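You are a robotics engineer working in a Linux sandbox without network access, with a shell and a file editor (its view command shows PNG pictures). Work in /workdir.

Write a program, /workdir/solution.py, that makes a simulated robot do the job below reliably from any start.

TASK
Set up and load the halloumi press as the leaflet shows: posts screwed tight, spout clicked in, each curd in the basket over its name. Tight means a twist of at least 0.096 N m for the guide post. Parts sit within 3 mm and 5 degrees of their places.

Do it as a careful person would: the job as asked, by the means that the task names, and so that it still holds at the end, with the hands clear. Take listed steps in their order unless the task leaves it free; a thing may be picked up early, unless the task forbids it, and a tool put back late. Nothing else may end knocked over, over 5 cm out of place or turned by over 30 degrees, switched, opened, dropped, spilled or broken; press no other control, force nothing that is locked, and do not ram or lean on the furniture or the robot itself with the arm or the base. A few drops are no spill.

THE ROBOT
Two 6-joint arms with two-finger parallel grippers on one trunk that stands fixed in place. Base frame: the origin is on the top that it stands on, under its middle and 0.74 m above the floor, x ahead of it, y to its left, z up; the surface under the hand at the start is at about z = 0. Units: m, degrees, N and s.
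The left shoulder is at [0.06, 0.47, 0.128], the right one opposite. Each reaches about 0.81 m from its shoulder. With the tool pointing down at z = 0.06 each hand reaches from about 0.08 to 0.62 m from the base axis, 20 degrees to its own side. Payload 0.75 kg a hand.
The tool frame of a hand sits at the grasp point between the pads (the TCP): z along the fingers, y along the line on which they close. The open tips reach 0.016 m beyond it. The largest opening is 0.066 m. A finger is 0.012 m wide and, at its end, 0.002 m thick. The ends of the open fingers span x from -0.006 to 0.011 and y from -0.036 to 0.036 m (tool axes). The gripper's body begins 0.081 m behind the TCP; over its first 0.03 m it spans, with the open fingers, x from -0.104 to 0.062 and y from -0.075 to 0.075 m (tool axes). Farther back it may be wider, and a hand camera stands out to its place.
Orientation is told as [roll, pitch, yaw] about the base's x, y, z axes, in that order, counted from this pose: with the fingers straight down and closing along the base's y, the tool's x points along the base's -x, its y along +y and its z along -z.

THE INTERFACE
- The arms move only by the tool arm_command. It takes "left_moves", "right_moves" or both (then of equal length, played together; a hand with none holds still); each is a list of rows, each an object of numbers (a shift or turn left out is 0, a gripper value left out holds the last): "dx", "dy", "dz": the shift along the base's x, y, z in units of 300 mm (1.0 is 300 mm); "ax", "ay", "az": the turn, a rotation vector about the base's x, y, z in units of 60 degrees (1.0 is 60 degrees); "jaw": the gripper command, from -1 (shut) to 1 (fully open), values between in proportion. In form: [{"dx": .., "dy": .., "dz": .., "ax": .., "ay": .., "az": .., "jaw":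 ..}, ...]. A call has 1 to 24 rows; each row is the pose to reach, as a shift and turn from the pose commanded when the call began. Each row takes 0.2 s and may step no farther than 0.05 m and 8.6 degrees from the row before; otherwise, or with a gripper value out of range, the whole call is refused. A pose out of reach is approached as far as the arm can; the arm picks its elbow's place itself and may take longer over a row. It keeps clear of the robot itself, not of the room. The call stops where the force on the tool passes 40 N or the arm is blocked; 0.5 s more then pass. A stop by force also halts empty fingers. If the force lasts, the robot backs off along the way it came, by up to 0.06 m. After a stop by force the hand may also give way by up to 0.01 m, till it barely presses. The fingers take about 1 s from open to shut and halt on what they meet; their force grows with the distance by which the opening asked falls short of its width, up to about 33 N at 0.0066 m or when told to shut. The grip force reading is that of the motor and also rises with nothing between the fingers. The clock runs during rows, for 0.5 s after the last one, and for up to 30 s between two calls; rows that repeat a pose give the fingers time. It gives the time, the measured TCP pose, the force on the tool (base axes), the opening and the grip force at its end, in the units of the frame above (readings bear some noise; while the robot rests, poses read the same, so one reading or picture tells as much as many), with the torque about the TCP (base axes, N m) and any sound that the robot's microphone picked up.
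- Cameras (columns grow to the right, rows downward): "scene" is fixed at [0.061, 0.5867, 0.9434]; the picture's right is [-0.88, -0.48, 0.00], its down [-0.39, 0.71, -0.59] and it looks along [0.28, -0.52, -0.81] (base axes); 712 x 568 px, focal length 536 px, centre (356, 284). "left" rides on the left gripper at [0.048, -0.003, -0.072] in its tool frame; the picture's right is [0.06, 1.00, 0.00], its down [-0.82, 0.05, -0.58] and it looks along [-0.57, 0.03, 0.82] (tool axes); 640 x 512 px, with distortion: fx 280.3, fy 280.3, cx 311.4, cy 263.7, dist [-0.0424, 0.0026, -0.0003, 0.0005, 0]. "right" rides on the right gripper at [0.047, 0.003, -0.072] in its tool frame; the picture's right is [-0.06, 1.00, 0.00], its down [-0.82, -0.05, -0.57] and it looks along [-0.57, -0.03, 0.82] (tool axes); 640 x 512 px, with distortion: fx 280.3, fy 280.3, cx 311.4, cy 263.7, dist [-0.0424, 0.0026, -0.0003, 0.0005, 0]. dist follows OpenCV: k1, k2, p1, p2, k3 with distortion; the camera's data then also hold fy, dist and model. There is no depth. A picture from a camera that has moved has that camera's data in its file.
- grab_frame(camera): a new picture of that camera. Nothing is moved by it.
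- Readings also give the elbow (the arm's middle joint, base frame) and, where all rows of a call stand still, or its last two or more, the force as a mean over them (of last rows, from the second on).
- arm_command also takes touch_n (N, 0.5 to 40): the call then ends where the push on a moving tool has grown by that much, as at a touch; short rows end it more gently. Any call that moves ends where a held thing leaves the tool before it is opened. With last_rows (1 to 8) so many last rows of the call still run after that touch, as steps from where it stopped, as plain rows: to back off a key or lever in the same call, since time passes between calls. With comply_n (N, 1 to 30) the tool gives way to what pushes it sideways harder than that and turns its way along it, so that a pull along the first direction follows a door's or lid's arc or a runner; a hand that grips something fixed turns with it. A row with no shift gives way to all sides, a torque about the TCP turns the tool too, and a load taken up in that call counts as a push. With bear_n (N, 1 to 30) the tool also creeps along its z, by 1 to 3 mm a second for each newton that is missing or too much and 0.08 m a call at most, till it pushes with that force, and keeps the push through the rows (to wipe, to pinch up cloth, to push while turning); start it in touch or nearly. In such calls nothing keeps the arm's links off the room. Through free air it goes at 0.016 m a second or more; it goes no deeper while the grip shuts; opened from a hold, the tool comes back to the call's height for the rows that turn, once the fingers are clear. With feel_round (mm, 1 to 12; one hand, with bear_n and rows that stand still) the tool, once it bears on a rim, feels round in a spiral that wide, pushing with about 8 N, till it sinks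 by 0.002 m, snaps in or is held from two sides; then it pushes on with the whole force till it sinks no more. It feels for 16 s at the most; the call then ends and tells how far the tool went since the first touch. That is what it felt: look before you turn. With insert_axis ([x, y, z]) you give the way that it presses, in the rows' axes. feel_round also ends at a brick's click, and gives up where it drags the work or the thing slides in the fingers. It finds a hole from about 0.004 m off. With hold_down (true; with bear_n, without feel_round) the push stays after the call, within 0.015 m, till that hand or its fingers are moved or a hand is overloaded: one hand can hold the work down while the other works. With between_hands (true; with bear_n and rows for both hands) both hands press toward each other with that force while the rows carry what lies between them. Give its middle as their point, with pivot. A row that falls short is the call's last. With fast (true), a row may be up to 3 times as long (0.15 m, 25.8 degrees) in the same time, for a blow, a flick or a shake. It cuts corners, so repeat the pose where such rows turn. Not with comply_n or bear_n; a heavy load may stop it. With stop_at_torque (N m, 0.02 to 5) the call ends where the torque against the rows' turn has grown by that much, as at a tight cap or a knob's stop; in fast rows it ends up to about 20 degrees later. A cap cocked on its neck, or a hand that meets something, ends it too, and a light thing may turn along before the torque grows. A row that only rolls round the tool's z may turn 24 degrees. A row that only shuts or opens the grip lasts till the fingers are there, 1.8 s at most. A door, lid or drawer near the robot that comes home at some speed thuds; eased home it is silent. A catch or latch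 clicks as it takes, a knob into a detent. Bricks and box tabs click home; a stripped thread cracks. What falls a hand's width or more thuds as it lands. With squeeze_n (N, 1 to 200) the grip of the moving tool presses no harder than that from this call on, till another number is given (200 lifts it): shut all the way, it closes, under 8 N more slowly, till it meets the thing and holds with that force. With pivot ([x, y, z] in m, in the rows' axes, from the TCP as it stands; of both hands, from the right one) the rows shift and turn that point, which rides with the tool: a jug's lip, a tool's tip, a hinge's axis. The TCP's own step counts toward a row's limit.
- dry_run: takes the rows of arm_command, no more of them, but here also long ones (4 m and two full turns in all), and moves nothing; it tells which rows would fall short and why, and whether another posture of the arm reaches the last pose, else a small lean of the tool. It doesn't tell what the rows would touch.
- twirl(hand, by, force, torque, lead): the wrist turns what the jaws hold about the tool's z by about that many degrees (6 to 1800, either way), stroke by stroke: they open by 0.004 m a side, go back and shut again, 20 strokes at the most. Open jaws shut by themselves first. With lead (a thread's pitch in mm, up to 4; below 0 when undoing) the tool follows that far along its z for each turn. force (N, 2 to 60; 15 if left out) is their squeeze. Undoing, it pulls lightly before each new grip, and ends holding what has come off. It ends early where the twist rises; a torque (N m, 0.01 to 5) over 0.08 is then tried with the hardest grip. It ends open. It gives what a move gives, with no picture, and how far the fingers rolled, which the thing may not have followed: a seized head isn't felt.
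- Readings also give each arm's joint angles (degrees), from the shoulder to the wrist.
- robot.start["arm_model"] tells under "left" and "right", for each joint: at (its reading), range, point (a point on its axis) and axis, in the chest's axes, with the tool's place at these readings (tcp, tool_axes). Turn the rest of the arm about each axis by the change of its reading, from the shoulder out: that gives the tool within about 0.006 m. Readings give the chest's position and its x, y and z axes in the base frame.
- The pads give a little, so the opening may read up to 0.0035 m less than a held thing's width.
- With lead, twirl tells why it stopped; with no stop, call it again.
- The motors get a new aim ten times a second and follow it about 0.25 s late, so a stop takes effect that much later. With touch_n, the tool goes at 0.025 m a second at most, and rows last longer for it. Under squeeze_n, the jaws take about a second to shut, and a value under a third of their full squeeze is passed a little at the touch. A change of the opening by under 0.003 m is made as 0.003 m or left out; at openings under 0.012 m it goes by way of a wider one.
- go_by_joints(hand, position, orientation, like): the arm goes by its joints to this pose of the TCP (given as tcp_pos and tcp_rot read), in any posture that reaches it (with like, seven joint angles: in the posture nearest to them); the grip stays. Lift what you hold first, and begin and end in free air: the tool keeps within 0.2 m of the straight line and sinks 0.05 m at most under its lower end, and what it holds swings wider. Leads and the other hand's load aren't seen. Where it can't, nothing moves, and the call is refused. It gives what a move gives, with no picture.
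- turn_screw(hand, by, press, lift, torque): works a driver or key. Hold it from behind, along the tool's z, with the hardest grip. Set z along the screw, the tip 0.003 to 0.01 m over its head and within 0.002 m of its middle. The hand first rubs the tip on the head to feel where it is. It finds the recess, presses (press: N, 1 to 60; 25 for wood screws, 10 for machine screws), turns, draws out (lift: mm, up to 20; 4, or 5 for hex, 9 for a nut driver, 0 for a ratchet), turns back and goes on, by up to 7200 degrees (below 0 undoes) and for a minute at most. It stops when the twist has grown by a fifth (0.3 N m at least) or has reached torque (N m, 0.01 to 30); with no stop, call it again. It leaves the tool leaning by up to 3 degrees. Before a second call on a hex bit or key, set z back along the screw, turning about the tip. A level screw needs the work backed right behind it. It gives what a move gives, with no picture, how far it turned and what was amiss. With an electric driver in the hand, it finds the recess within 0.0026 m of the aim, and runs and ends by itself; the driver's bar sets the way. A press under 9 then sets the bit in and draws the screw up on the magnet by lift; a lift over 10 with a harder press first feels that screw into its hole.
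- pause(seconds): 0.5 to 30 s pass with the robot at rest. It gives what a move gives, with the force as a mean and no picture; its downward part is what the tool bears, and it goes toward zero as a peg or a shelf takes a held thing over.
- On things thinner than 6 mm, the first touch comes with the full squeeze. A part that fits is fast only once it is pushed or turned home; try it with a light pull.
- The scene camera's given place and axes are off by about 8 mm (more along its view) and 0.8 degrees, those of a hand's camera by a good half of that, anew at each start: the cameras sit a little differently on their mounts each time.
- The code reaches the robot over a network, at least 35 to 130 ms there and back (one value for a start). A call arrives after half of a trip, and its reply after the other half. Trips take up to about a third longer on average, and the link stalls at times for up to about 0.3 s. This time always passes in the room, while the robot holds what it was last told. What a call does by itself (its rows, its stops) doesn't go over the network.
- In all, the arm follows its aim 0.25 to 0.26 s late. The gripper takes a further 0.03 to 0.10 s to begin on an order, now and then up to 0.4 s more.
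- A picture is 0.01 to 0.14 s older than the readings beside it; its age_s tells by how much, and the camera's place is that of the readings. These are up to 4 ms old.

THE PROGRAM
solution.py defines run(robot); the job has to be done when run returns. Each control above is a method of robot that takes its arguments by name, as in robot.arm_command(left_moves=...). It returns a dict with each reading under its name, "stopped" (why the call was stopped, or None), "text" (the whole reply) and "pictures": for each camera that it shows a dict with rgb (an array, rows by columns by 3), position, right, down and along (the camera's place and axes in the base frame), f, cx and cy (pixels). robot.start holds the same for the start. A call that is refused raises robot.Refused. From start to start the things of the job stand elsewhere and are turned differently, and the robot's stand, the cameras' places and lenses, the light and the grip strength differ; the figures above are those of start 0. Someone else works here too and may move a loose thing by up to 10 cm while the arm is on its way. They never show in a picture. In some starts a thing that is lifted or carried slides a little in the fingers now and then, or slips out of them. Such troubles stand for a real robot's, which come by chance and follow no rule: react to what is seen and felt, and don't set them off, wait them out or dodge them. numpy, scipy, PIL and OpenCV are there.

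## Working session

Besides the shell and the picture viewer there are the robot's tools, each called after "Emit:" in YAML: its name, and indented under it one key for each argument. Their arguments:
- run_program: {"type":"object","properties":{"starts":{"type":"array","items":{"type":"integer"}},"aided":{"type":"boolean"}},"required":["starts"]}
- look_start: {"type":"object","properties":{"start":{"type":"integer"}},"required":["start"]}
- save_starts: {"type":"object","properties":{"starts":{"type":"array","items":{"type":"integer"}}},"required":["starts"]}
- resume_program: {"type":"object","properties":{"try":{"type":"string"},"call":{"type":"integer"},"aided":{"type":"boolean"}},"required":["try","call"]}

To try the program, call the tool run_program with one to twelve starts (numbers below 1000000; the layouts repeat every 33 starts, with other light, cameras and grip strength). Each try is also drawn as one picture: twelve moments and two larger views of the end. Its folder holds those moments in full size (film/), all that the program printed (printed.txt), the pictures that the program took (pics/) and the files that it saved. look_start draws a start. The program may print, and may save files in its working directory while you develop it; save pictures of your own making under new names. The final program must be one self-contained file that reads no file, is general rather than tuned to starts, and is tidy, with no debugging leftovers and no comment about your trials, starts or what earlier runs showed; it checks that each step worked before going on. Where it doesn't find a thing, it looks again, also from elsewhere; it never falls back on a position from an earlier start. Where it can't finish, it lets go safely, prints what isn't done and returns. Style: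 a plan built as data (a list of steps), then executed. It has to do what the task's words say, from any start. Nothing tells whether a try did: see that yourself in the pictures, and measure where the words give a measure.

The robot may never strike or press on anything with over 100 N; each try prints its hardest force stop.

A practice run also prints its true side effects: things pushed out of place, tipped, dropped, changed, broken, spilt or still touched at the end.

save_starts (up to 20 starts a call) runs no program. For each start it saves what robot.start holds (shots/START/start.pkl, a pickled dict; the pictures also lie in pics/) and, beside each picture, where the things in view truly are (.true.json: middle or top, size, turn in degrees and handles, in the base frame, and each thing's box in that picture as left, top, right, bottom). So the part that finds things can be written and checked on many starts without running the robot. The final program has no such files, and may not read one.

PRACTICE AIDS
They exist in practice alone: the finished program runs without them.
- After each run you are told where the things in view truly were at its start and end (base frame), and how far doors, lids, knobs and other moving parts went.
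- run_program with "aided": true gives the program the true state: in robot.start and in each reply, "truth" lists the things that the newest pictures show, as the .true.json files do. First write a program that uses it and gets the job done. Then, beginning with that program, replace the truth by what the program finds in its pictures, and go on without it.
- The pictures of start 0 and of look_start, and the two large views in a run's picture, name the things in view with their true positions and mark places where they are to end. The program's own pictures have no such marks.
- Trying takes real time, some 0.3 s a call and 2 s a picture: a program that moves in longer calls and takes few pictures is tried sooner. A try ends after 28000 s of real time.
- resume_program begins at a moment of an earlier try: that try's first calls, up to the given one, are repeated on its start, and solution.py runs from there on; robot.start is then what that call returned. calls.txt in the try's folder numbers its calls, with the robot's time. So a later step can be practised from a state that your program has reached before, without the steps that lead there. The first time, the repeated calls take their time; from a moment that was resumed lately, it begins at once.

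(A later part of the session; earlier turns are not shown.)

```bash
cd /workdir && cat src/a_base.py src/b_shapes.py
```

```text
"""Sets up and loads the halloumi press in the order of its leaflet.

The arms first calibrate themselves from their own pictures. Every part has a
mesh model that is fitted to the edges in those pictures: on the table, in the
fingers and in its place. The job is a list of steps, each one checked by sight.
"""
import contextlib
import functools
import itertools
from dataclasses import dataclass, replace

import cv2
import numpy as np
from scipy import sparse
from scipy.spatial import cKDTree
from scipy.spatial.transform import Rotation

MM = 0.001
DEG = np.pi / 180
UP = np.array([0.0, 0.0, 1.0])
HANDS = ("left", "right")
SIDE = {"left": 1, "right": -1}


class Trouble(Exception):
    """Something did not go as it should, and may be tried again."""


class Defeat(Exception):
    """The job can't be finished."""


# ---------------------------------------------------------------- rigid poses

def turn(vector):
    return Rotation.from_rotvec(vector).as_matrix()


def turn_of(matrix):
    return Rotation.from_matrix(matrix).as_rotvec()


def spinner(axis):
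    """A function that gives the rotations about this axis by an angle or an array of them."""
    cross = np.cross(np.eye(3), axis)
    return lambda a: np.eye(3) + np.multiply.outer(np.sin(a), cross) + np.multiply.outer(1 - np.cos(a), cross @ cross)


about_x, about_y, about_z = map(spinner, np.eye(3))


def pose(position=(0, 0, 0), rotation=np.eye(3)):
    T = np.zeros((*np.broadcast_shapes(np.shape(position)[:-1], rotation.shape[:-2]), 4, 4))
    T[..., :3, :3], T[..., :3, 3], T[..., 3, 3] = rotation, position, 1
    return T


def inverse(T):
    return pose(-T[:3, :3].T @ T[:3, 3], T[:3, :3].T)


def apply(T, points):
    """The points as the pose, or each of several poses, puts them."""
    return np.asarray(points) @ T[..., :3, :3].swapaxes(-1, -2) + (T[:3, 3] if T.ndim == 2 else T[..., None, :3, 3])


def shifted(T, shift):
    return pose(T[..., :3, 3] + shift, T[..., :3, :3])


def nudged(T, twist):
    """T shifted by twist[:3] and turned about its own origin by twist[3:]."""
    return pose(T[:3, 3] + twist[:3], turn(twist[3:]) @ orthonormal(T[:3, :3]))


def twist_between(A, B):
    return np.r_[B[:3, 3] - A[:3, 3], turn_of(B[:3, :3] @ A[:3, :3].T)]


def norm(v):
    return np.linalg.norm(v, axis=-1)


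def unit(v):
    return v / np.maximum(norm(v), 1e-12)[..., None]


def orthonormal(matrix):
    u, _, v = np.linalg.svd(matrix)
    return u @ v


def wrap(angle):
    return (angle + np.pi) % (2 * np.pi) - np.pi


def heading(T):
    return np.arctan2(T[1, 0], T[0, 0])


def lean(T):
    return np.arccos(np.clip(T[..., 2, 2], -1, 1))


def tool_axes(yaw, tilt=0.0):
    """Fingers down, then tilted by tilt toward the compass direction yaw."""
    return about_z(yaw) @ about_y(np.pi - tilt)


# ----------------------------------------------------------------- kinematics

LINKS = np.array([[0, 0, 0], [0, 0, 0], [0.05955, 0, 0.3], [0, 0, 0.2], [0, 0, 0.1], [0, 0, 0.1047]])
TCP_BEYOND_ROLL = 0.095
JOINT_LOW = np.array([-120, -95, 29, -130, 18, -166]) * DEG
JOINT_HIGH = np.array([120, 66, 165, 130, 120, 166]) * DEG


def forward(shoulder, q):
    """The tool pose, and each joint's point and axis, for one set of angles or many."""
    R, p, points, axes = about_z(0 * q[..., 0]), shoulder, [], []
    for i, link in enumerate(LINKS):
        bends = i in (1, 2, 4)
        p = p + R @ link
        points.append(p)
        axes.append(R[..., 1 if bends else 2])
        R = R @ (about_y if bends else about_z)(q[..., i])
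    return pose(p + R[..., 2] * TCP_BEYOND_ROLL, R), np.stack(points, -2), np.stack(axes, -2)


def backward(shoulder, T, least_elbow=0.0):
    """Joint angles with the elbow up and the wrist unflipped. Out of reach, the hand falls short."""
    wrist = T[..., :3, 3] - T[..., :3, 2] * (LINKS[5, 2] + TCP_BEYOND_ROLL) - shoulder
    upper, fore, crook = norm(LINKS[2]), LINKS[3, 2] + LINKS[4, 2], np.arctan2(LINKS[2, 0], LINKS[2, 2])
    bend = np.arccos(np.clip((norm(wrist) ** 2 - upper ** 2 - fore ** 2) / (2 * upper * fore), -1, 1))
    bend = np.maximum(bend, least_elbow - crook)
    waist = np.arctan2(wrist[..., 1], wrist[..., 0])
    lift = (np.arctan2(norm(wrist[..., :2]), wrist[..., 2]) - crook
            - np.arctan2(fore * np.sin(bend), upper + fore * np.cos(bend)))
    W = (about_z(waist) @ about_y(lift + bend + crook)).swapaxes(-1, -2) @ T[..., :3, :3]
    return np.stack([waist, lift, bend + crook, np.arctan2(W[..., 1, 2], W[..., 0, 2]),
                     lean(W), np.arctan2(W[..., 2, 1], -W[..., 2, 0])], -1)


def within_limits(q, grace=0.0):
    return bool(((JOINT_LOW - grace < q) & (q < JOINT_HIGH + grace)).all())


# --------------------------------------------------------------------- shapes
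# A shape is a list of lofts: stacks of closed rings of points, in millimetres.

def lathe(profile, x=0.0, y=0.0, sides=32):
    """A round body from (radius, height) pairs, bottom first and up the outside."""
    a = np.arange(sides) * 2 * np.pi / sides
    return np.array([np.c_[x + r * np.cos(a), y + r * np.sin(a), np.full(sides, z)] for r, z in profile])


def solid(*rings):
    """A convex body between anticlockwise rings, closed at both ends."""
    rings = np.array(rings, float)
    ends = [np.broadcast_to(ring.mean(0), ring.shape) for ring in (rings[0], rings[-1])]
    return np.array([ends[0], *rings, ends[1]])


def prism(outline, z0, z1):
    return solid(*[[(x, y, z) for x, y in outline] for z in (z0, z1)])


def box(x0, x1, y0, y1, z0, z1, chamfer=0):
    levels = [(chamfer, z0), (0, z0 + chamfer), (0, z1 - chamfer), (chamfer, z1)] if chamfer else [(0, z0), (0, z1)]
    return solid(*[[(x0 + c, y0 + c, z), (x1 - c, y0 + c, z), (x1 - c, y1 - c, z), (x0 + c, y1 - c, z)] for c, z in levels])


def hoop(inner, outer, z0, z1, x=0.0, y=0.0):
    return lathe([(outer, z0), (outer, z1), (inner, z1), (inner, z0)], x, y, 24)


def mirrored(loft):
    return loft[:, ::-1] * [1, -1, 1]


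class Shape:
    """Triangles (what it hides), edge samples (what it looks like) and skin points (what it touches).
    The true edges may stray from the samples by its roughness."""

    def __init__(self, lofts, step=2.0, grain=3.0, rough=0.15):
        self.lofts = [rings.reshape(-1, 3) * MM for rings in lofts]
        triangles, edges = [], []
        for rings in lofts:
            ahead = np.roll(rings, -1, 1)
            a, b, c, d = rings[:-1], ahead[:-1], ahead[1:], rings[1:]
            normal = unit(np.cross(c - a, d - b))
            triangles += [np.stack([a, b, c], 2), np.stack([a, c, d], 2)]
            padded = np.concatenate([-normal[:1], normal, -normal[-1:]])
            edges.append(np.stack([rings, ahead, padded[:-1], padded[1:]], 2).reshape(-1, 4, 3))
            walls = slice(int(np.ptp(rings[0], axis=0).max() == 0),
                          len(a) - int(np.ptp(rings[-1], axis=0).max() == 0))
            edges.append(np.stack([a, d, np.roll(normal, 1, 1), normal], 2)[walls].reshape(-1, 4, 3))
        triangles = np.concatenate([t.reshape(-1, 3, 3) for t in triangles])
        area = norm(np.cross(triangles[:, 1] - triangles[:, 0], triangles[:, 2] - triangles[:, 0])) / 2
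        self.triangles = triangles[area > 1e-6] * MM

        edges = np.concatenate(edges)
        count = np.ceil(norm(edges[:, 1] - edges[:, 0]) / step).astype(int)
        share = np.concatenate([(np.arange(n) + 0.5) / max(n, 1) for n in count])[:, None]
        edges = np.repeat(edges, count, 0)
        self.points = (edges[:, 0] * (1 - share) + edges[:, 1] * share) * MM
        self.tangents = unit(edges[:, 1] - edges[:, 0])
        self.normals = edges[:, 2:]
        self.crease = (self.normals[:, 0] * self.normals[:, 1]).sum(1) < 0.7
        self.rough = np.full(len(edges), rough * MM)

        rng = np.random.default_rng(0)
        chosen = rng.choice(len(area), int(6 * area.sum() / grain ** 2), p=area / area.sum())
        skin = np.einsum("nk,nkd->nd", rng.dirichlet([1, 1, 1], len(chosen)), triangles[chosen])
        skin = np.vstack([self.points[self.crease] / MM, skin])
        self.skin = skin[np.unique(np.floor(skin / grain), axis=0, return_index=True)[1]] * MM
        corners = self.triangles.reshape(-1, 3)
        self.centre = (corners.min(0) + corners.max(0)) / 2
        self.radius = norm(corners - self.centre).max()


# The board's frame: origin on the table under the middle of its top, x away from the names.
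DECK = 86
FRONT = -50
RING_Y = (99, 33, -33, -99)
NAME_Y = {99: 99, 33: 42}
STUD_Y = 157
STUD_TOP = 95.5
CUP_SEAT = (-105, 0, 8.7)
CRADLE_SEAT = (FRONT - 0.6, 0, 66.5)
PEG_Y = 66
PEG_TOP = 55
BEAM_TOP = 16
POST_LENGTH, POST_WIDTH = 125, 18
CURD_HEIGHT = 44
BASKET_FLOOR = 3.7
FOLLOWER_HEIGHT = 30
SLATE_TOP = 5.3

SPOUT_FLOOR = prism([(0, -11.8), (21.5, -11.8), (49.7, -7), (49.7, 7), (21.5, 11.8), (0, 11.8)], 0, 2.5)
SPOUT_WALLS = [box(0, 21.5, 9.3, 11.8, 2.5, 16), prism([(21.5, 9.3), (49.7, 4.3), (49.7, 7), (21.5, 11.9)], 2.5, 10.7)]
BOARD_SIDES = [box(-60, 60, 130, 160, 0, 61, 1.5), box(-70, FRONT, 13, 16.4, 66.5, 71.5),
               lathe([(3.7, DECK), (3.7, STUD_TOP), (0, STUD_TOP)], 0, STUD_Y, 16)]
SHAPES = {
    "board": Shape([box(FRONT, -FRONT, -180, 180, 61, DECK, 2), box(-139, -39.5, -34, 34, 0, 7.5),
                    box(-39.5, -8.5, -130, 130, 0, 7), box(-70, FRONT, -16.4, 16.4, 59, 66.5),
                    hoop(24.1, 28.1, 7.5, 13.5, CUP_SEAT[0]), *[hoop(27, 31.7, DECK, 91, 0, y) for y in RING_Y],
                    *BOARD_SIDES, *map(mirrored, BOARD_SIDES)], step=3),
    "beam": Shape([box(-18, 18, -176, 176, 0, BEAM_TOP, 0.6),
                   *[lathe([(10, BEAM_TOP), (10, BEAM_TOP - 0.5)], 0, y, 24) for y in (-STUD_Y, STUD_Y)],
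                   *[lathe([(6, BEAM_TOP), (6, 50), (3.7, PEG_TOP), (0, PEG_TOP)], 0, y, 16) for y in (-PEG_Y, PEG_Y)]]),
    "post": Shape([lathe([(0, 0), (15.5, 0), (15.5, 12), (9, 12), (9, 115), (6, POST_LENGTH), (0, POST_LENGTH)])]),
    "cup": Shape([lathe([(0, 0), (22.8, 0), (26.2, 46), (23, 46), (20.7, 5), (20, 3.6), (18.6, 3), (0, 3)])], rough=0.3),
    "spout": Shape([SPOUT_FLOOR, *SPOUT_WALLS, *map(mirrored, SPOUT_WALLS)], step=1.5, grain=2),
    "basket": Shape([lathe([(0, 0), (24.9, 0), (29, 35.8), (26.1, 35.8), (22.9, 6), (22.2, 4.4), (20.7, BASKET_FLOOR),
                            (0, BASKET_FLOOR)])], rough=0.6),
    "curd": Shape([lathe([(0, 0), (18, 0), (19.4, 0.4), (20.4, 1.4), (20.9, 2.8), (24.3, 41.5), (24, 42.8), (23.1, 43.7),
                          (21.8, CURD_HEIGHT), (0, CURD_HEIGHT)])]),
    "follower": Shape([lathe([(0, 0), (22.65, 0), (23.45, 0.8), (23.45, 7.2), (22.65, 8), (8.8, 8), (8.8, 29.5),
                              (8.3, FOLLOWER_HEIGHT), (0, FOLLOWER_HEIGHT)])]),
    "weight": Shape([lathe([(6.5, 0), (24.8, 0), (24.8, 29.8), (6.5, 29.8), (6.5, 0)])]),
    "leaflet": Shape([solid([(0, -210, 4), (3, -210, 4), (3, 210, 4), (0, 210, 4)],
                            [(148, -210, 266), (151, -210, 266), (151, 210, 266), (148, 210, 266)]),
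                      box(3, 160, -210, 210, 0, 4)], step=6, grain=6),
    "slate": Shape([box(-165, 165, -33.6, 33.6, 0, SLATE_TOP)], step=4, grain=4),
}

# The robot's own bases and pole; one finger in the tool's axes, its gripping face at y = 0; the gripper's body.
FIXTURES = Shape([*[lathe([(103, 0), (103, 170), (0, 170)], 60, y) for y in (-470, 470)],
                  lathe([(58, 0), (58, 45), (40, 45), (40, 110), (30, 110), (30, 700), (0, 700)], -18)], step=5, grain=5)
FINGER_BLADE = solid([(-28, 5, -56), (22, 5, -56), (22, 28.5, -56), (-28, 28.5, -56)],
                     [(-25, 4, -42), (21.5, 4, -42), (21.5, 28, -42), (-25, 28, -42)],
                     [(-2, 0, 15.4), (7, 0, 17.9), (7, 2, 17.9), (-2, 2, 15.4)])
FINGER_ROOT = box(-20, 27, 7, 29, -76, -42)
FINGERS = {1: Shape([FINGER_BLADE, FINGER_ROOT], step=4, grain=5),
           -1: Shape([mirrored(FINGER_BLADE), mirrored(FINGER_ROOT)], step=4, grain=5)}
GRIPPER_BODY = Shape([box(-22, 22, -76, 76, -100, -76), box(-108, -30, -25, 25, -130, -81), box(26, 64, -9, 9, -93, -70),
                      lathe([(0, -220), (48, -220), (48, -135), (32, -104)], sides=12)], step=8, grain=12)
```

```bash
cd /workdir && cat src/c_sight.py src/d_arm.py
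```

```text
# ------------------------------------------------------- pictures and fitting

OPPONENT = np.array([[0.3, 0.5, 0.2], [1.2, -1.2, 0.0], [0.5, 0.5, -1.0]], np.float32)
TINT = np.array([[0.3, 0.5, 0.2], [1, -1, 0], [0, 1, -1]], np.float32)
NEAR_PLANE = 0.01


@dataclass(eq=False)
class Thing:
    kind: str
    pose: np.ndarray
    flavour: str = ""
    placed: bool = False
    lost: bool = False

    @property
    def shape(self):
        return SHAPES[self.kind]

    @property
    def centre(self):
        return apply(self.pose, self.shape.centre)

    @property
    def marks(self):
        """A few points spread over it."""
        return apply(self.pose, self.shape.skin[::40])

    @property
    def turns(self):
        """Whether a turn about the upright changes its look."""
        return self.kind in ("beam", "spout") or lean(self.pose) % np.pi > 45 * DEG


class Assembly:
    """The edges and triangles of things that move as one, in the frame of the first."""

    def __init__(self, things):
        parts = [(thing.shape, inverse(things[0].pose) @ thing.pose) for thing in things]
        self.points = np.concatenate([apply(T, shape.points) for shape, T in parts])
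        self.triangles = np.concatenate([apply(T, shape.triangles) for shape, T in parts])
        self.tangents = np.concatenate([shape.tangents @ T[:3, :3].T for shape, T in parts])
        self.normals = np.concatenate([shape.normals @ T[:3, :3].T for shape, T in parts])
        self.crease = np.concatenate([shape.crease for shape, _ in parts])
        self.rough = np.concatenate([shape.rough for shape, _ in parts])
        self.centre = things[0].shape.centre
        self.radius = norm(self.points - self.centre).max()


class View:
    """One picture of a hand's camera. Its place follows the arm's present calibration."""

    def __init__(self, arm, picture, told_pose):
        self.arm, self.told_pose, self.opening, self.rgb = arm, told_pose, arm.opening, picture["rgb"]
        self.focal = np.array([picture["f"], picture.get("fy", picture["f"])])
        self.centre = np.array([picture["cx"], picture["cy"]])
        self.dist = np.array(picture.get("dist", np.zeros(5)), float)
        self.size = np.array(self.rgb.shape[1::-1])
        self.colour = cv2.GaussianBlur(self.rgb.astype(np.float32), (0, 0), 0.6) @ OPPONENT.T
        self.locate()

    def locate(self):
        self.reading = backward(self.arm.told_shoulder, self.told_pose @ inverse(self.arm.told_mount))
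        self.stand_at(self.arm.tool_at(self.reading + self.arm.offsets))

    def stand_at(self, tool):
        self.tool, self.pose = tool, tool @ self.arm.mount
        self.eye = self.pose[:3, 3]

    def project(self, points):
        local = (points - self.eye) @ self.pose[:3, :3]
        flat = local[..., :2] / np.maximum(local[..., 2:], 1e-3)
        x, y = np.moveaxis(flat.clip(-2.2, 2.2), -1, 0)
        r = x * x + y * y
        k1, k2, p1, p2, k3 = self.dist
        gain = 1 + r * (k1 + r * (k2 + r * k3))
        return np.stack([x * gain + 2 * p1 * x * y + p2 * (r + 2 * x * x),
                         y * gain + 2 * p2 * x * y + p1 * (r + 2 * y * y)], -1) * self.focal + self.centre

    def undistort(self, pixels):
        K = np.array([[self.focal[0], 0, self.centre[0]], [0, self.focal[1], self.centre[1]], [0, 0, 1]])
        return cv2.undistortPoints(np.asarray(pixels, float).reshape(-1, 1, 2), K, self.dist)[:, 0]

    def inside(self, pixels, border=4):
        return ((pixels > border) & (pixels < self.size - 1 - border)).all(-1)

    def sample(self, pixels, image=None):
        image = self.colour if image is None else image
        return cv2.remap(image, pixels.astype(np.float32), None, cv2.INTER_LINEAR, borderMode=cv2.BORDER_REPLICATE)

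    def finger_poses(self):
        return {side: self.tool @ pose((0, side * self.opening / 2, 0)) for side in FINGERS}

    def clear_mask(self):
        """1 where the fingers don't cover the picture."""
        mask = np.ones(self.rgb.shape[:2], np.uint8)
        for side, T in self.finger_poses().items():
            for loft in FINGERS[side].lofts:
                cv2.fillConvexPoly(mask, cv2.convexHull(self.project(apply(T, loft)).astype(np.int32)), 0)
        return cv2.erode(mask, np.ones((7, 7), np.uint8))

    def shows(self, points):
        """The pixels of a grid of points, and whether each lies in the picture, clear of the fingers."""
        pixels = self.project(points)
        ahead = (points - self.eye) @ self.pose[:3, 2] > NEAR_PLANE
        return pixels, ahead & self.inside(pixels) & (self.sample(pixels, self.clear_mask()) > 0)

    def tint(self, pixels):
        """Lightness, redness and yellowness, against those of the table top."""
        return np.log(self.sample(pixels, self.rgb).astype(np.float32) + 10) @ TINT.T - self.arm.table_tint

    def hidden(self, points, bodies):
        """Which points lie behind one of the bodies, given as (shape, pose)."""
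        rays = points - self.eye
        reach = norm(rays)
        rays = rays / reach[:, None]
        hidden = np.zeros(len(points), bool)
        for shape, T in bodies:
            middle = apply(T, shape.centre) - self.eye
            along = (rays @ middle).clip(0, reach)
            near = np.flatnonzero(norm(middle - rays * along[:, None]) < shape.radius)
            if len(near):
                corners = apply(T, shape.triangles) - self.eye
                sides = np.cross(corners, np.roll(corners, -1, 1))
                volume = (sides[:, 0] * corners[:, 2]).sum(1)
                sides, volume = sides[volume < 0], volume[volume < 0]
                share = (rays[near] @ sides.reshape(-1, 3).T).reshape(len(near), -1, 3)
                hit = (share <= 0).all(2) & (share.sum(2) * (reach[near, None] - MM) < volume)
                hidden[near] |= hit.any(1)
        return hidden

    def outline(self, shape, T, others=(), most=400):
        """Indices of the shape's edge samples that this picture should show."""
        facing = np.einsum("nkd,nd->nk", shape.normals, apply(inverse(T), self.eye) - shape.points) > 0
        index = np.flatnonzero((facing[:, 0] != facing[:, 1]) | (shape.crease & facing.any(1)))
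        points = apply(T, shape.points[index])
        index = index[self.inside(self.project(points)) & ((points - self.eye) @ self.pose[:3, 2] > NEAR_PLANE)]
        index = index[::1 + len(index) // (2 * most)]
        bodies = [(shape, T), *[(FINGERS[s], F) for s, F in self.finger_poses().items()],
                  *[(other.shape, other.pose) for other in others]]
        return index[~self.hidden(apply(T, shape.points[index]), bodies)]

    def across(self, points, tangents):
        """Pixels of edge samples, the edges' normals there, and pixels moved along these per metre."""
        pixels = self.project(points)
        slopes = np.stack([self.project(points + 1e-4 * axis) - pixels for axis in np.eye(3)], -1) / 1e-4
        normals = unit(np.einsum("nkd,nd->nk", slopes, tangents))[:, ::-1] * [1, -1]
        return pixels, normals, np.einsum("nk,nkd->nd", normals, slopes)

    def edge_strength(self, pixels, normals, reach):
        """Edge contrast, in 0..1, at half-pixel steps from -reach to reach across each edge."""
        steps = np.arange(-2 * reach - 2, 2 * reach + 3) / 2
        line = pixels[:, None] + normals[:, None] * steps[:, None]
        along = normals[:, None, ::-1] * [1.2, -1.2]
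        profile = (self.sample(line - along) + self.sample(line) + self.sample(line + along)) / 3
        slope = norm(profile[:, 3:-1] - profile[:, 1:-3]) / (profile[:, 2:-2, 0] + 30)
        return slope / (slope + 0.06)

    def find_edges(self, pixels, normals, reach):
        """The offset of the nearest clear edge across each sample, and its contrast."""
        strength = self.edge_strength(pixels, normals, reach)
        left, mid, right = strength[:, :-2], strength[:, 1:-1], strength[:, 2:]
        offsets = np.arange(1 - 2 * reach, 2 * reach) / 2
        merit = ((mid >= left) & (mid > right)) * mid ** 2 * np.exp(-(offsets / reach) ** 2)
        pick = np.arange(len(pixels)), merit.argmax(1)
        fine = (left - right)[pick] / np.minimum(4 * (left - 2 * mid + right)[pick], -1e-6)
        return offsets[pick[1]] + fine.clip(-0.25, 0.25), mid[pick] * (merit[pick] > 0)


def lattice(play, radius, most=6000):
    """Evenly spaced twists from minus to plus each column of play, and the step between them at that radius."""
    sizes, step = norm(play[:3].T) + radius * norm(play[3:].T), 0.8 * MM
    while np.prod(2 * np.rint(sizes / step) + 1) > most:
        step *= 1.1
    steps = [np.arange(-n, n + 1) / max(n, 1) for n in np.rint(sizes / step)]
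    return np.stack(np.meshgrid(*steps), -1).reshape(-1, 6) @ play.T, step


def search(shape, T, views, play, others):
    """The nudge of T, within the play, that lays the most edges on edges in the pictures."""
    twists, step = lattice(play, 0.6 * shape.radius)
    scores = np.zeros(len(twists))
    for view in views:
        index = view.outline(shape, T, others, 120)
        if len(index) < 10:
            continue
        points = apply(T, shape.points[index])
        pixels, normals, slopes = view.across(points, shape.tangents[index] @ T[:3, :3].T)
        moves = twists @ np.c_[slopes, np.cross(points - T[:3, 3], slopes)].T
        reach = int(min(np.abs(moves).max(), 60)) + 2
        width = 1 + 2 * int(np.median(norm(slopes) * (step / 2 + shape.rough[index])))
        strength = cv2.blur(cv2.dilate(view.edge_strength(pixels, normals, reach), np.ones((1, width))), (width + 2, 1))
        steps = np.rint(2 * (moves + reach)).astype(int).clip(0, 4 * reach)
        scores += strength[np.arange(len(index)), steps].sum(1)
    return nudged(T, twists[scores.argmax()])


def refine(shape, T, views, prior, doubt, others):
    """Least-squares fit of the pose to the pictures' edges, starting from T.

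    The columns of doubt are the twists by which the prior pose may be off.
    Gives the pose and the share of the expected edges that were found there.
    """
    stiffness = np.linalg.inv(doubt @ doubt.T + 1e-12 * np.eye(6))
    for round_, reach in enumerate((4, 3, 2, 2)):
        if round_ % 2 == 0:
            outlines = [view.outline(shape, T, others) for view in views]
        if sum(map(len, outlines)) < 15:
            return T, 0.0
        samples = []
        for view, index in zip(views, outlines):
            if len(index):
                points = apply(T, shape.points[index])
                pixels, normals, slopes = view.across(points, shape.tangents[index] @ T[:3, :3].T)
                stray = shape.rough[index] * norm(slopes)
                samples.append((np.c_[slopes, np.cross(points - T[:3, 3], slopes)], stray,
                                *view.find_edges(pixels, normals, reach + round(np.median(stray)))))
        rows, stray, offsets, contrast = map(np.concatenate, zip(*samples))
        step, error = np.zeros(6), twist_between(T, prior)
        for _ in range(4):
            miss = offsets - rows @ step
            weight = contrast ** 2 / (1 + 4 * stray ** 2) / (1 + (miss / (0.3 * reach + 2 * stray)) ** 2) ** 2
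            step = np.linalg.solve((rows.T * weight) @ rows + stiffness,
                                   (rows.T * weight) @ offsets + stiffness @ error)
        T = nudged(T, step)
        found = float(np.mean((np.abs(miss) < np.hypot(1, 1.5 * stray)) * np.clip(contrast / 0.4, 0, 1) ** 2))
    return T, found


def best_fit(shape, T, views, doubt, plays, others):
    """The fit within the doubt round T, or one within a wider play where that comes out clearly better."""
    best = refine(shape, T, views, T, doubt, others)
    for play in plays:
        wider = refine(shape, search(shape, T, views, play, others), views, T, np.c_[doubt, play / 3], others)
        if wider[1] > best[1] + 0.04:
            best = wider
    return best


def spread_of(x=0.0, y=0.0, z=0.0, roll=0.0, pitch=0.0, yaw=0.0, axes=np.eye(3), pivot=np.zeros(3)):
    """Twists, as columns, of so many millimetres along the axes and degrees about them, round the pivot."""
    twists = np.block([[axes, np.cross(pivot, axes.T).T], [np.zeros((3, 3)), axes]])
    return twists * np.r_[np.array([x, y, z]) * MM, np.array([roll, pitch, yaw]) * DEG]


# ----------------------------------------------------------------------- arms

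WEIGHTS = 9.81 * np.array([0, 0, 0.86, 0, 0.51, 0.65])
COMPLIANCE = np.array([0, 0.17, 0.15, 0.6, 0.4, 0]) * DEG
FRICTION = np.array([0.27, 0.2, 0.25, 0.03, 0.08, 0.05]) * DEG
FRICTION_PER_SAG = 0.3
WAKE_UP = np.array([0, 0, 0, 0, 0, 0.9]) * DEG
WIDEST = 0.066
ROW_SHIFT, ROW_TURN = 0.03, 6 * DEG
PATH_ROWS = 18


def camera_pose(picture):
    return pose(picture["position"], orthonormal(np.c_[picture["right"], picture["down"], picture["along"]]))


class Arm:
    """One arm, in true angles and poses. Its moves make up for the sag and friction of its joints."""

    def __init__(self, robot, hand):
        model, chest = robot.start["arm_model"][hand], np.array(robot.start["chest position"])
        self.robot, self.hand = robot, hand
        self.shoulder = self.told_shoulder = np.round(chest + model["point"][1], 3)
        self.offsets, self.load, self.jaw, self.mounts_seen = np.zeros(6), 0.0, WIDEST, []
        self.friction, self.table_tint = FRICTION, np.zeros(3, np.float32)
        self.cargo, self.held, self.shunned, self.clicked = None, None, [], False
        self.read(robot.start)
        self.mount = self.told_mount = inverse(self.tool) @ camera_pose(robot.start["pictures"][hand])
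        self.command = self.reading + self.sag(self.reading)

    def read(self, reply):
        axes = Rotation.from_euler("xyz", reply[self.hand + "_tcp_rot"], degrees=True).as_matrix() @ tool_axes(0)
        self.reading = backward(self.told_shoulder, pose(reply[self.hand + "_tcp_pos"], axes))
        self.opening = reply[self.hand + "_gripper_width"]
        self.reply = reply
        if self.cargo:
            self.cargo.pose = self.tool @ self.held

    def hold(self, thing):
        """From now on the thing's pose rides with the tool."""
        self.cargo, self.held = thing, inverse(self.tool) @ thing.pose

    @property
    def cargo_skin(self):
        return apply(self.held, self.cargo.shape.skin[::3]) if self.cargo else np.zeros((0, 3))

    @property
    def q(self):
        return self.reading + self.offsets

    @property
    def tool(self):
        return self.tool_at(self.q)

    def tool_at(self, q):
        return forward(self.shoulder, q)[0]

    def line(self, A, B):
        """Joint angles along the straight line from A to B, or None where it leaves the arm's reach."""
        twist = twist_between(A, B)
        count = 2 + int(max(norm(twist[:3]) / 0.008, norm(twist[3:]) / (3 * DEG)))
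        path = np.array([backward(self.shoulder, nudged(A, twist * share)) for share in np.linspace(0, 1, count)])
        return path if within_limits(path[1:], 5 * DEG) and np.abs(np.diff(path, axis=0)).max() < 30 * DEG else None

    @property
    def holding(self):
        return self.jaw == 0 and self.opening > 5 * MM

    @property
    def twist(self):
        """The torque on the tool about the upright, with the joints' friction."""
        return self.reply[self.hand + "_moment"][2]

    def sag(self, q):
        """By how much the command has to lead the joints so that they bear the arm and its load."""
        T, points, axes = forward(self.shoulder, q)
        levers = np.cross(axes[:, None], np.vstack([points, T[:3, 3]]) - points[:, None])[..., 2]
        return COMPLIANCE * (np.triu(levers) @ np.r_[WEIGHTS, self.load])

    def send(self, commands, **options):
        start, rows = forward(self.shoulder, self.command)[0], []
        jump = twist_between(start, forward(self.shoulder, commands[0])[0])
        lead_in = np.linspace(self.command, commands[0], 2 + int(norm(jump[:3]) / 0.04 + norm(jump[3:]) / (8 * DEG)))
        for command in [*lead_in[1:], *commands[1:]]:
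            twist = twist_between(start, forward(self.shoulder, command)[0]) / np.repeat([0.3, 60 * DEG], 3)
            rows.append(dict(zip(("dx", "dy", "dz", "ax", "ay", "az"), twist.tolist()), jaw=2 * self.jaw / WIDEST - 1))
        try:
            self.read(self.robot.arm_command(**{self.hand + "_moves": rows}, **options))
        except self.robot.Refused as refusal:
            raise Trouble(f"a move of the {self.hand} arm was refused: {refusal}")
        self.command = commands[-1]
        self.clicked |= any(sound in self.reply["text"] for sound in ("snap", "click"))
        if self.reply["stopped"] or "out of reach" in self.reply["text"]:
            self.command = self.reading + self.sag(self.reading)
            self.balk(self.reply["stopped"] or "out of reach")

    def balk(self, reason):
        """Gives up a move. Unless that is for a lost load, later plans shun the posture."""
        if "left the tool" not in reason:
            self.shunned.append(self.q)
        raise Trouble(f"the {self.hand} arm was stopped: {reason}")

    def relax(self):
        self.send([self.reading + self.sag(self.reading)] * 2)

    def drive(self, targets, free=True, relax=True):
        """One call through the targets. After a move through free air, the miss corrects the next commands."""
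        start, targets, way, commands = self.reading, targets - self.offsets, np.zeros(6), []
        for q, step in zip(targets, np.diff([start, *targets], axis=0)):
            way, sag = np.where(np.abs(step) > 0.01 * DEG, np.sign(step), way), self.sag(q)
            commands.append(q + sag + way * (self.friction + FRICTION_PER_SAG * np.abs(sag)))
        rest = targets[-1] + sag
        self.send(commands + [commands[-1] + WAKE_UP, commands[-1] - WAKE_UP, rest + WAKE_UP, rest] * relax)
        if free:
            miss, slid = (targets[-1] - self.reading).clip(-DEG, DEG), np.abs(targets[-1] - start) > DEG
            self.command = self.command - 0.4 * np.abs(way) * miss
            self.friction = np.clip(self.friction + 0.1 * slid * way * miss, 0, 3 * FRICTION)

    def follow(self, path, pace=1.0, free=True):
        """Runs along a path of joint angles, easing in and out."""
        path = np.array(path)
        tools = [self.tool_at(q) for q in path]
        twists = np.array([twist_between(a, b) for a, b in zip(tools, tools[1:])])
        rows = np.maximum(norm(twists[:, :3]) / ROW_SHIFT, norm(twists[:, 3:]) / ROW_TURN)
        clock = np.r_[0, np.cumsum(rows / pace + 1e-6)]
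        calls = int(clock[-1] / (PATH_ROWS - 3)) + 1
        span = clock[-1] / calls
        speeds = np.ones(int(span) + 1) if span < 2 else np.r_[0.3, 0.7, np.ones(int(span) - 1), 0.6, 0.25, 0.08]
        for call in range(calls):
            times = span * (call + np.cumsum(speeds) / speeds.sum())
            self.drive(np.array([np.interp(times, clock, joint) for joint in path.T]).T, free)

    def glide(self, T, pace=1.0, free=True):
        path = self.line(self.tool, T)
        if path is None:
            raise Trouble(f"the {self.hand} arm has no straight way there")
        self.follow(path, pace, free)

    def miss(self, T, tip):
        """The twist that would take the tool to T, with its shift measured at the tip, a point of the tool."""
        return twist_between(self.tool @ pose(tip), T @ pose(tip))

    def inch(self, T, tip, arc, free=True):
        """A step of a few millimetres. The wrist stands in for the sticky waist and elbow where it can."""
        tool, points, axes = forward(self.shoulder, self.q)
        weights = np.repeat([1, 0.02], 3)
        slopes, miss = np.c_[np.cross(axes, apply(tool, tip) - points), axes], self.miss(T, tip)
        for moving in ([1, 3, 4, 5], [0, 1, 3, 4, 5], [1, 2, 3, 4, 5], [0, 1, 2, 3, 4, 5]):
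            step = np.zeros(6)
            step[moving] = np.linalg.lstsq((slopes[moving] * weights).T, miss * weights, rcond=1e-3)[0]
            if norm((miss - step @ slopes)[3:]) < 0.75 * arc:
                break
        self.drive(self.q + step * [[0.6], [1]], free)

    def settle(self, T, tip, within=0.8 * MM, arc=1.2 * DEG):
        """Corrects the pose in free air till the tip is off by no more than that, or twice as much in height."""
        for attempt in range(12):
            miss, lenience = self.miss(T, tip), 1.2 ** max(attempt - 3, 0)
            off = norm(miss[:3] * [1, 1, 0.5])
            if off < within * lenience and norm(miss[3:]) < arc * lenience:
                return
            if attempt >= 3 and off > 4 * MM:
                break
            if norm(miss[:3]) > 6 * MM or norm(miss[3:]) > 3 * DEG:
                self.glide(T, 0.3)
            else:
                self.inch(T, tip, arc)
        self.relax()
        self.balk("it is held up")

    def grip(self, opening, **limit):
        self.jaw = float(np.clip(opening, 0, WIDEST))
        self.send([self.command] * 3, **limit)

    def press(self, force):
        """Bears down where the tool stands, harder and harder, till a click has been heard."""
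        q, load = self.q, self.load
        try:
            for self.load in -np.arange(10, force + 1, 5):
                if not self.clicked:
                    self.drive(q[None], free=False)
        finally:
            self.load = load

    def look(self):
        picture = self.robot.grab_frame(camera=self.hand)["pictures"][self.hand]
        told_tool = forward(self.told_shoulder, self.reading)[0]
        self.mounts_seen.append(inverse(told_tool) @ camera_pose(picture))
        return View(self, picture, camera_pose(picture))
```

```bash
cd /workdir && cat src/f_finding.py
```

```text
# -------------------------------------------------------------------- finding

@dataclass
class Looks:
    """How a kind of thing rests on the table and shows from above."""
    count: int
    rest: np.ndarray
    levels: tuple
    yaws: np.ndarray
    play: dict
    tints: list


def yaws_of(step, span=360):
    return np.arange(0, span, step) * DEG


LYING_POST = pose((0, 0, 16.4 * MM), about_y(93.9 * DEG))
CURD_TINTS = {"plain": (0.5, -0.23, -0.31), "mint": (0.45, -0.29, -0.08), "chilli": (0.35, 0.03, -0.02)}
LOOKS = {
    "board": Looks(1, pose(), (88, 10), yaws_of(3), dict(x=8, y=8, yaw=3), [(0.17, 0, 0.08)]),
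    "leaflet": Looks(1, pose(), (4,), np.arange(-30, 31, 3) * DEG, dict(x=8, y=30, yaw=3), [(0.5, -0.23, -0.31)]),
    "slate": Looks(1, pose(), (4,), yaws_of(3, 180), dict(x=8, y=6, yaw=3), [(-0.25, -0.25, -0.38)]),
    "beam": Looks(1, pose(), (15,), yaws_of(3, 180), dict(x=5, y=8, yaw=2), [(-0.2, 0.04, -0.14)]),
    "curd": Looks(4, pose(), (45,), yaws_of(360), dict(x=5, y=5), list(CURD_TINTS.values())),
    "cup": Looks(1, pose(), (45,), yaws_of(360), dict(x=5, y=5), [(-0.1, -0.2, -0.3)]),
    "weight": Looks(2, pose(), (32,), yaws_of(360), dict(x=5, y=5), [(-0.55, -0.18, -0.29)]),
    "basket": Looks(4, pose(), (32,), yaws_of(360), dict(x=5, y=5), [(-0.3, -0.09, 0.1)]),
    "follower": Looks(4, pose(), (10, 32), yaws_of(360), dict(x=5, y=5), [(0.22, -0.05, 0.05)]),
    "post": Looks(2, LYING_POST, (15,), yaws_of(6), dict(x=8, y=5, z=1, pitch=1, yaw=5), [(0.0, 0.02, 0.18)]),
    "spout": Looks(1, pose(), (10,), yaws_of(10), dict(x=5, y=5, yaw=8),
                   [(-0.5, 0.36, 0.2), (-0.2, 0.25, 0.1), (0.3, 0.15, 0.0), (0.45, -0.15, -0.2)]),
}
TINT_SPREAD = np.array([0.3, 0.08, 0.1], np.float32)
CELL = 2.5 * MM
LEAST_MERIT = {"leaflet": 0.2, "slate": 0.3, "board": 0.3, "spout": 0.65}
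TABLE_TOP = np.array([[-0.05, -0.72], [0.84, 0.72]])


def likeness(tint, kinds):
    """From 0 to 1: how like one of these tints, and how unlike the table's, each tint is."""
    own, table = [np.min([(((tint - np.float32(kind)) / TINT_SPREAD) ** 2).sum(-1) for kind in group], 0)
                  for group in (kinds, [(-0.15, 0, 0), (0.1, 0, 0)])]
    return (table + 0.2) / (table + 0.6) / (1 + own / 4) ** 2


def learn_table_tint(arm, views):
    grid = np.stack(np.meshgrid(np.arange(0.1, 0.7, 0.02), np.arange(-0.6, 0.6, 0.02), [0.0]), -1)[:, :, 0]
    tints = []
    for view in views:
        pixels, shown = view.shows(grid)
        tints.append(view.tint(pixels)[shown & (norm(grid - view.eye) < 0.5)])
    arm.table_tint = arm.table_tint + np.median(np.vstack(tints), 0)


class TopView:
    """The pictures laid over each other on level planes, in which only edges at that height coincide."""

    def __init__(self, views, area, screens=()):
        self.views, self.corner, self.screens, self.levels = views, area[0], screens, {}
        self.grid = np.stack(np.meshgrid(*[np.arange(*ends, CELL) for ends in area.T]), -1)

    def shadow(self, view, height):
        """Where the screens hide the plane at this height."""
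        mask = np.zeros(self.grid.shape[:2], np.uint8)
        for screen in self.screens:
            for loft in screen.shape.lofts:
                corners = apply(screen.pose, loft) - view.eye
                depth = view.eye[2] - height
                if corners[:, 2].max() > -depth:
                    cast = view.eye[:2] + corners[:, :2] * depth / (-corners[:, 2:]).clip(0.02, depth)
                    cv2.fillConvexPoly(mask, cv2.convexHull(((cast - self.corner) / CELL).astype(np.int32)), 1)
        return mask > 0

    def level(self, millimetres):
        """The mean tint, and the mean edge strength as a vector of twice the edge's angle."""
        if millimetres not in self.levels:
            points = np.dstack([self.grid, np.full(self.grid.shape[:2], millimetres * MM)]).astype(np.float32)
            sums = np.zeros((*points.shape[:2], 6), np.float32)
            for view in self.views:
                pixels, shown = view.shows(points)
                rays = (view.eye - points).astype(np.float32)
                weight = (shown & ~self.shadow(view, millimetres * MM)) * (rays[..., 2] / (rays ** 2).sum(2) ** 1.5) ** 2
                colour = view.sample(pixels)
                dx, dy = [cv2.Sobel(colour, -1, *axis, scale=0.125) / (colour[..., :1] + 30) for axis in ((1, 0), (0, 1))]
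                edge = np.dstack([(dx * dx - dy * dy).sum(2), 2 * (dx * dy).sum(2)])
                edge /= norm(edge)[..., None] + 0.03 ** 2
                sums += np.dstack([view.tint(pixels), edge, np.ones_like(weight)]) * weight[..., None]
            means = sums[..., :5] / (sums[..., 5:] + 1)
            self.levels[millimetres] = means[..., :3], cv2.GaussianBlur(means[..., 3:], (0, 0), 0.8)
        return self.levels[millimetres]

    def candidates(self, kind, count, rest=None):
        """The poses at which the kind's outline and tint match best."""
        shape, looks = SHAPES[kind], LOOKS[kind]
        rest = looks.rest if rest is None else rest
        facing = shape.normals @ rest[2, :3] > 0.05
        shown = (facing[:, 0] != facing[:, 1]) | (shape.crease & facing.any(1))
        points, tangents = apply(rest, shape.points[shown]), shape.tangents[shown] @ rest[:3, :3].T
        gaps = np.abs(points[:, 2:] - np.array(looks.levels) * MM)
        shown = (gaps.min(1) < 9 * MM) & (np.abs(tangents[:, 2]) < 0.7)
        points, tangents, level = points[shown], tangents[shown], gaps.argmin(1)[shown]
        skin = apply(rest, shape.skin)
        skin = skin[np.abs(skin[:, 2] - looks.levels[0] * MM) < 25 * MM]
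        middle = skin.mean(0) * [1, 1, 0]
        half = int(norm((np.vstack([points, skin]) - middle)[:, :2]).max() / CELL) + 2

        def correlate(image, places, weights, yaw):
            kernel = np.zeros((2 * half + 1, 2 * half + 1), np.float32)
            cells = np.rint((places - middle) @ about_z(yaw).T / CELL).astype(int) + half
            np.add.at(kernel, (cells[:, 1], cells[:, 0]), weights)
            return cv2.filter2D(image, -1, kernel, borderType=cv2.BORDER_CONSTANT)

        tint = likeness(self.level(looks.levels[0])[0], looks.tints)
        best, best_yaw = np.zeros((2, *tint.shape))
        for yaw in looks.yaws:
            angles = 2 * (np.arctan2(tangents[:, 1], tangents[:, 0]) + yaw) + np.pi
            edges = sum(correlate(self.level(height)[1][..., i], points[level == k], wave(angles[level == k]), yaw)
                        for k, height in enumerate(looks.levels) for i, wave in enumerate((np.cos, np.sin)))
            score = edges / len(points) * (0.2 + correlate(tint, skin, 1 / len(skin), yaw))
            best, best_yaw = np.maximum(best, score), np.where(score > best, yaw, best_yaw)
        poses = []
        for _ in range(count):
            cell = np.unravel_index(best.argmax(), best.shape)
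            for flip in (0, np.pi)[:1 + (kind in ("post", "spout"))]:
                poses.append(pose((*self.grid[cell], 0), about_z(best_yaw[cell] + flip)) @ shifted(rest, -middle))
            best[norm(self.grid - self.grid[cell]) < 0.02] = 0
        return poses


def nearest_views(views, point, count):
    shown = [view for view in views if view.shows(point[None, None])[1].all()]
    return sorted(shown, key=lambda view: norm(view.eye - point))[:count]


def tints_of(thing, views, others=()):
    """Tints of the thing's skin where the pictures show it."""
    skin = apply(thing.pose, thing.shape.skin[::1 + len(thing.shape.skin) // 400])
    tints = [np.zeros((0, 3))]
    for view in views:
        pixels, shown = view.shows(skin[None])
        shown &= ~view.hidden(skin, [(body.shape, body.pose) for body in (thing, *others)])
        tints.append(view.tint(pixels)[shown])
    return np.vstack(tints)


def merit_of(thing, found, views, others):
    """How well a fitted thing matches the pictures, by the share of its edges that was found and by its tint."""
    tints = tints_of(thing, views, others)
    return found * (0.7 + likeness(tints, LOOKS[thing.kind].tints).mean()) if len(tints) else 0.0


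def flavour_of(curd, views, others):
    _, red, yellow = tints_of(curd, nearest_views(views, curd.centre, 4), others).T
    if len(red) == 0:
        return curd.flavour
    return "mint" if np.percentile(yellow - red, 80) > 0.16 else "chilli" if np.percentile(red, 80) > 0.03 else "plain"


def name_patch(board, y):
    """A grid of points over the name under the ring at y."""
    across, up = np.meshgrid(np.sign(y) * NAME_Y[abs(y)] + np.arange(-21, 21, 0.5), np.arange(66, 79, 0.5))
    return apply(board.pose, np.dstack([np.full(up.shape, FRONT), across, up]) * MM)


def redness_of_ink(patch, view):
    """How much redder the letters in the patch are than the wood round them."""
    tints = view.tint(view.project(patch)).reshape(-1, 3)
    dark, light = np.array_split(tints[tints[:, 0].argsort()], 4)[::3]
    ink = dark.mean(0) - light.mean(0)
    return ink[1] / max(-ink[0], 0.2)


def share_on_slate(kind, T, others):
    """How much of the thing's underside lies over the slate."""
    skin = apply(T, SHAPES[kind].skin)
    underside = skin[skin[:, 2] < skin[:, 2].min() + 8 * MM]
    return max([np.mean((np.abs(apply(inverse(slate.pose), underside)) < slate.shape.skin.max(0) + 2 * MM)[:, :2].all(1))
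                for slate in others if slate.kind == "slate"], default=0.0)


def fit_on_table(kind, T, views, others=()):
    """The thing fitted to the pictures near this pose, and how well it matches them."""
    shape, looks = SHAPES[kind], LOOKS[kind]
    views = nearest_views(views, apply(T, shape.centre), 8 if shape.radius > 0.1 else 4)
    play = looks.play | (dict(z=4, roll=14, pitch=14) if 0 < share_on_slate(kind, T, others) < 0.65 else {})
    spread = spread_of(**play, axes=about_z(heading(T @ inverse(looks.rest))), pivot=T[:3, :3] @ shape.centre)
    T = search(shape, T, views, spread, others)
    T, found = refine(shape, T, views, T, spread / 2, others)
    thing = Thing(kind, T)
    return thing, merit_of(thing, found, views, others)


def overlaps(thing, other):
    """Whether the two would take up much the same place on the table."""
    if "slate" in (thing.kind, other.kind) or norm(thing.centre - other.centre) > thing.shape.radius + other.shape.radius:
        return False
    small, large = sorted((thing, other), key=lambda body: body.shape.radius)
    gaps = cKDTree(apply(large.pose, large.shape.skin)[:, :2]).query(apply(small.pose, small.shape.skin)[:, :2])[0]
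    return np.mean(gaps < 3 * MM) > 0.4


def find_things(views, wanted, known, area=TABLE_TOP):
    """Looks for the wanted numbers of each kind among the known things. Gives those that it is sure of."""
    screens = [thing for thing in known if thing.kind in ("board", "leaflet", "slate")]
    top, fits, found = TopView(views, area, screens), [], []
    for kind, count in wanted.items():
        for T in top.candidates(kind, count + 4):
            raised = SLATE_TOP * MM * min(1, 2 * share_on_slate(kind, T, screens))
            fits.append(fit_on_table(kind, shifted(T, raised * UP), views, screens))
    for thing, merit in sorted(fits, key=lambda fit: -fit[1]):
        taken = sum(other.kind == thing.kind for other in found) == wanted[thing.kind]
        if merit > LEAST_MERIT.get(thing.kind, 0.45) and not taken and not any(overlaps(thing, other) for other in known + found):
            found.append(thing)
    for curd in (thing for thing in found if thing.kind == "curd"):
        curd.flavour = flavour_of(curd, views, [other for other in known + found if other is not curd])
    return found
```

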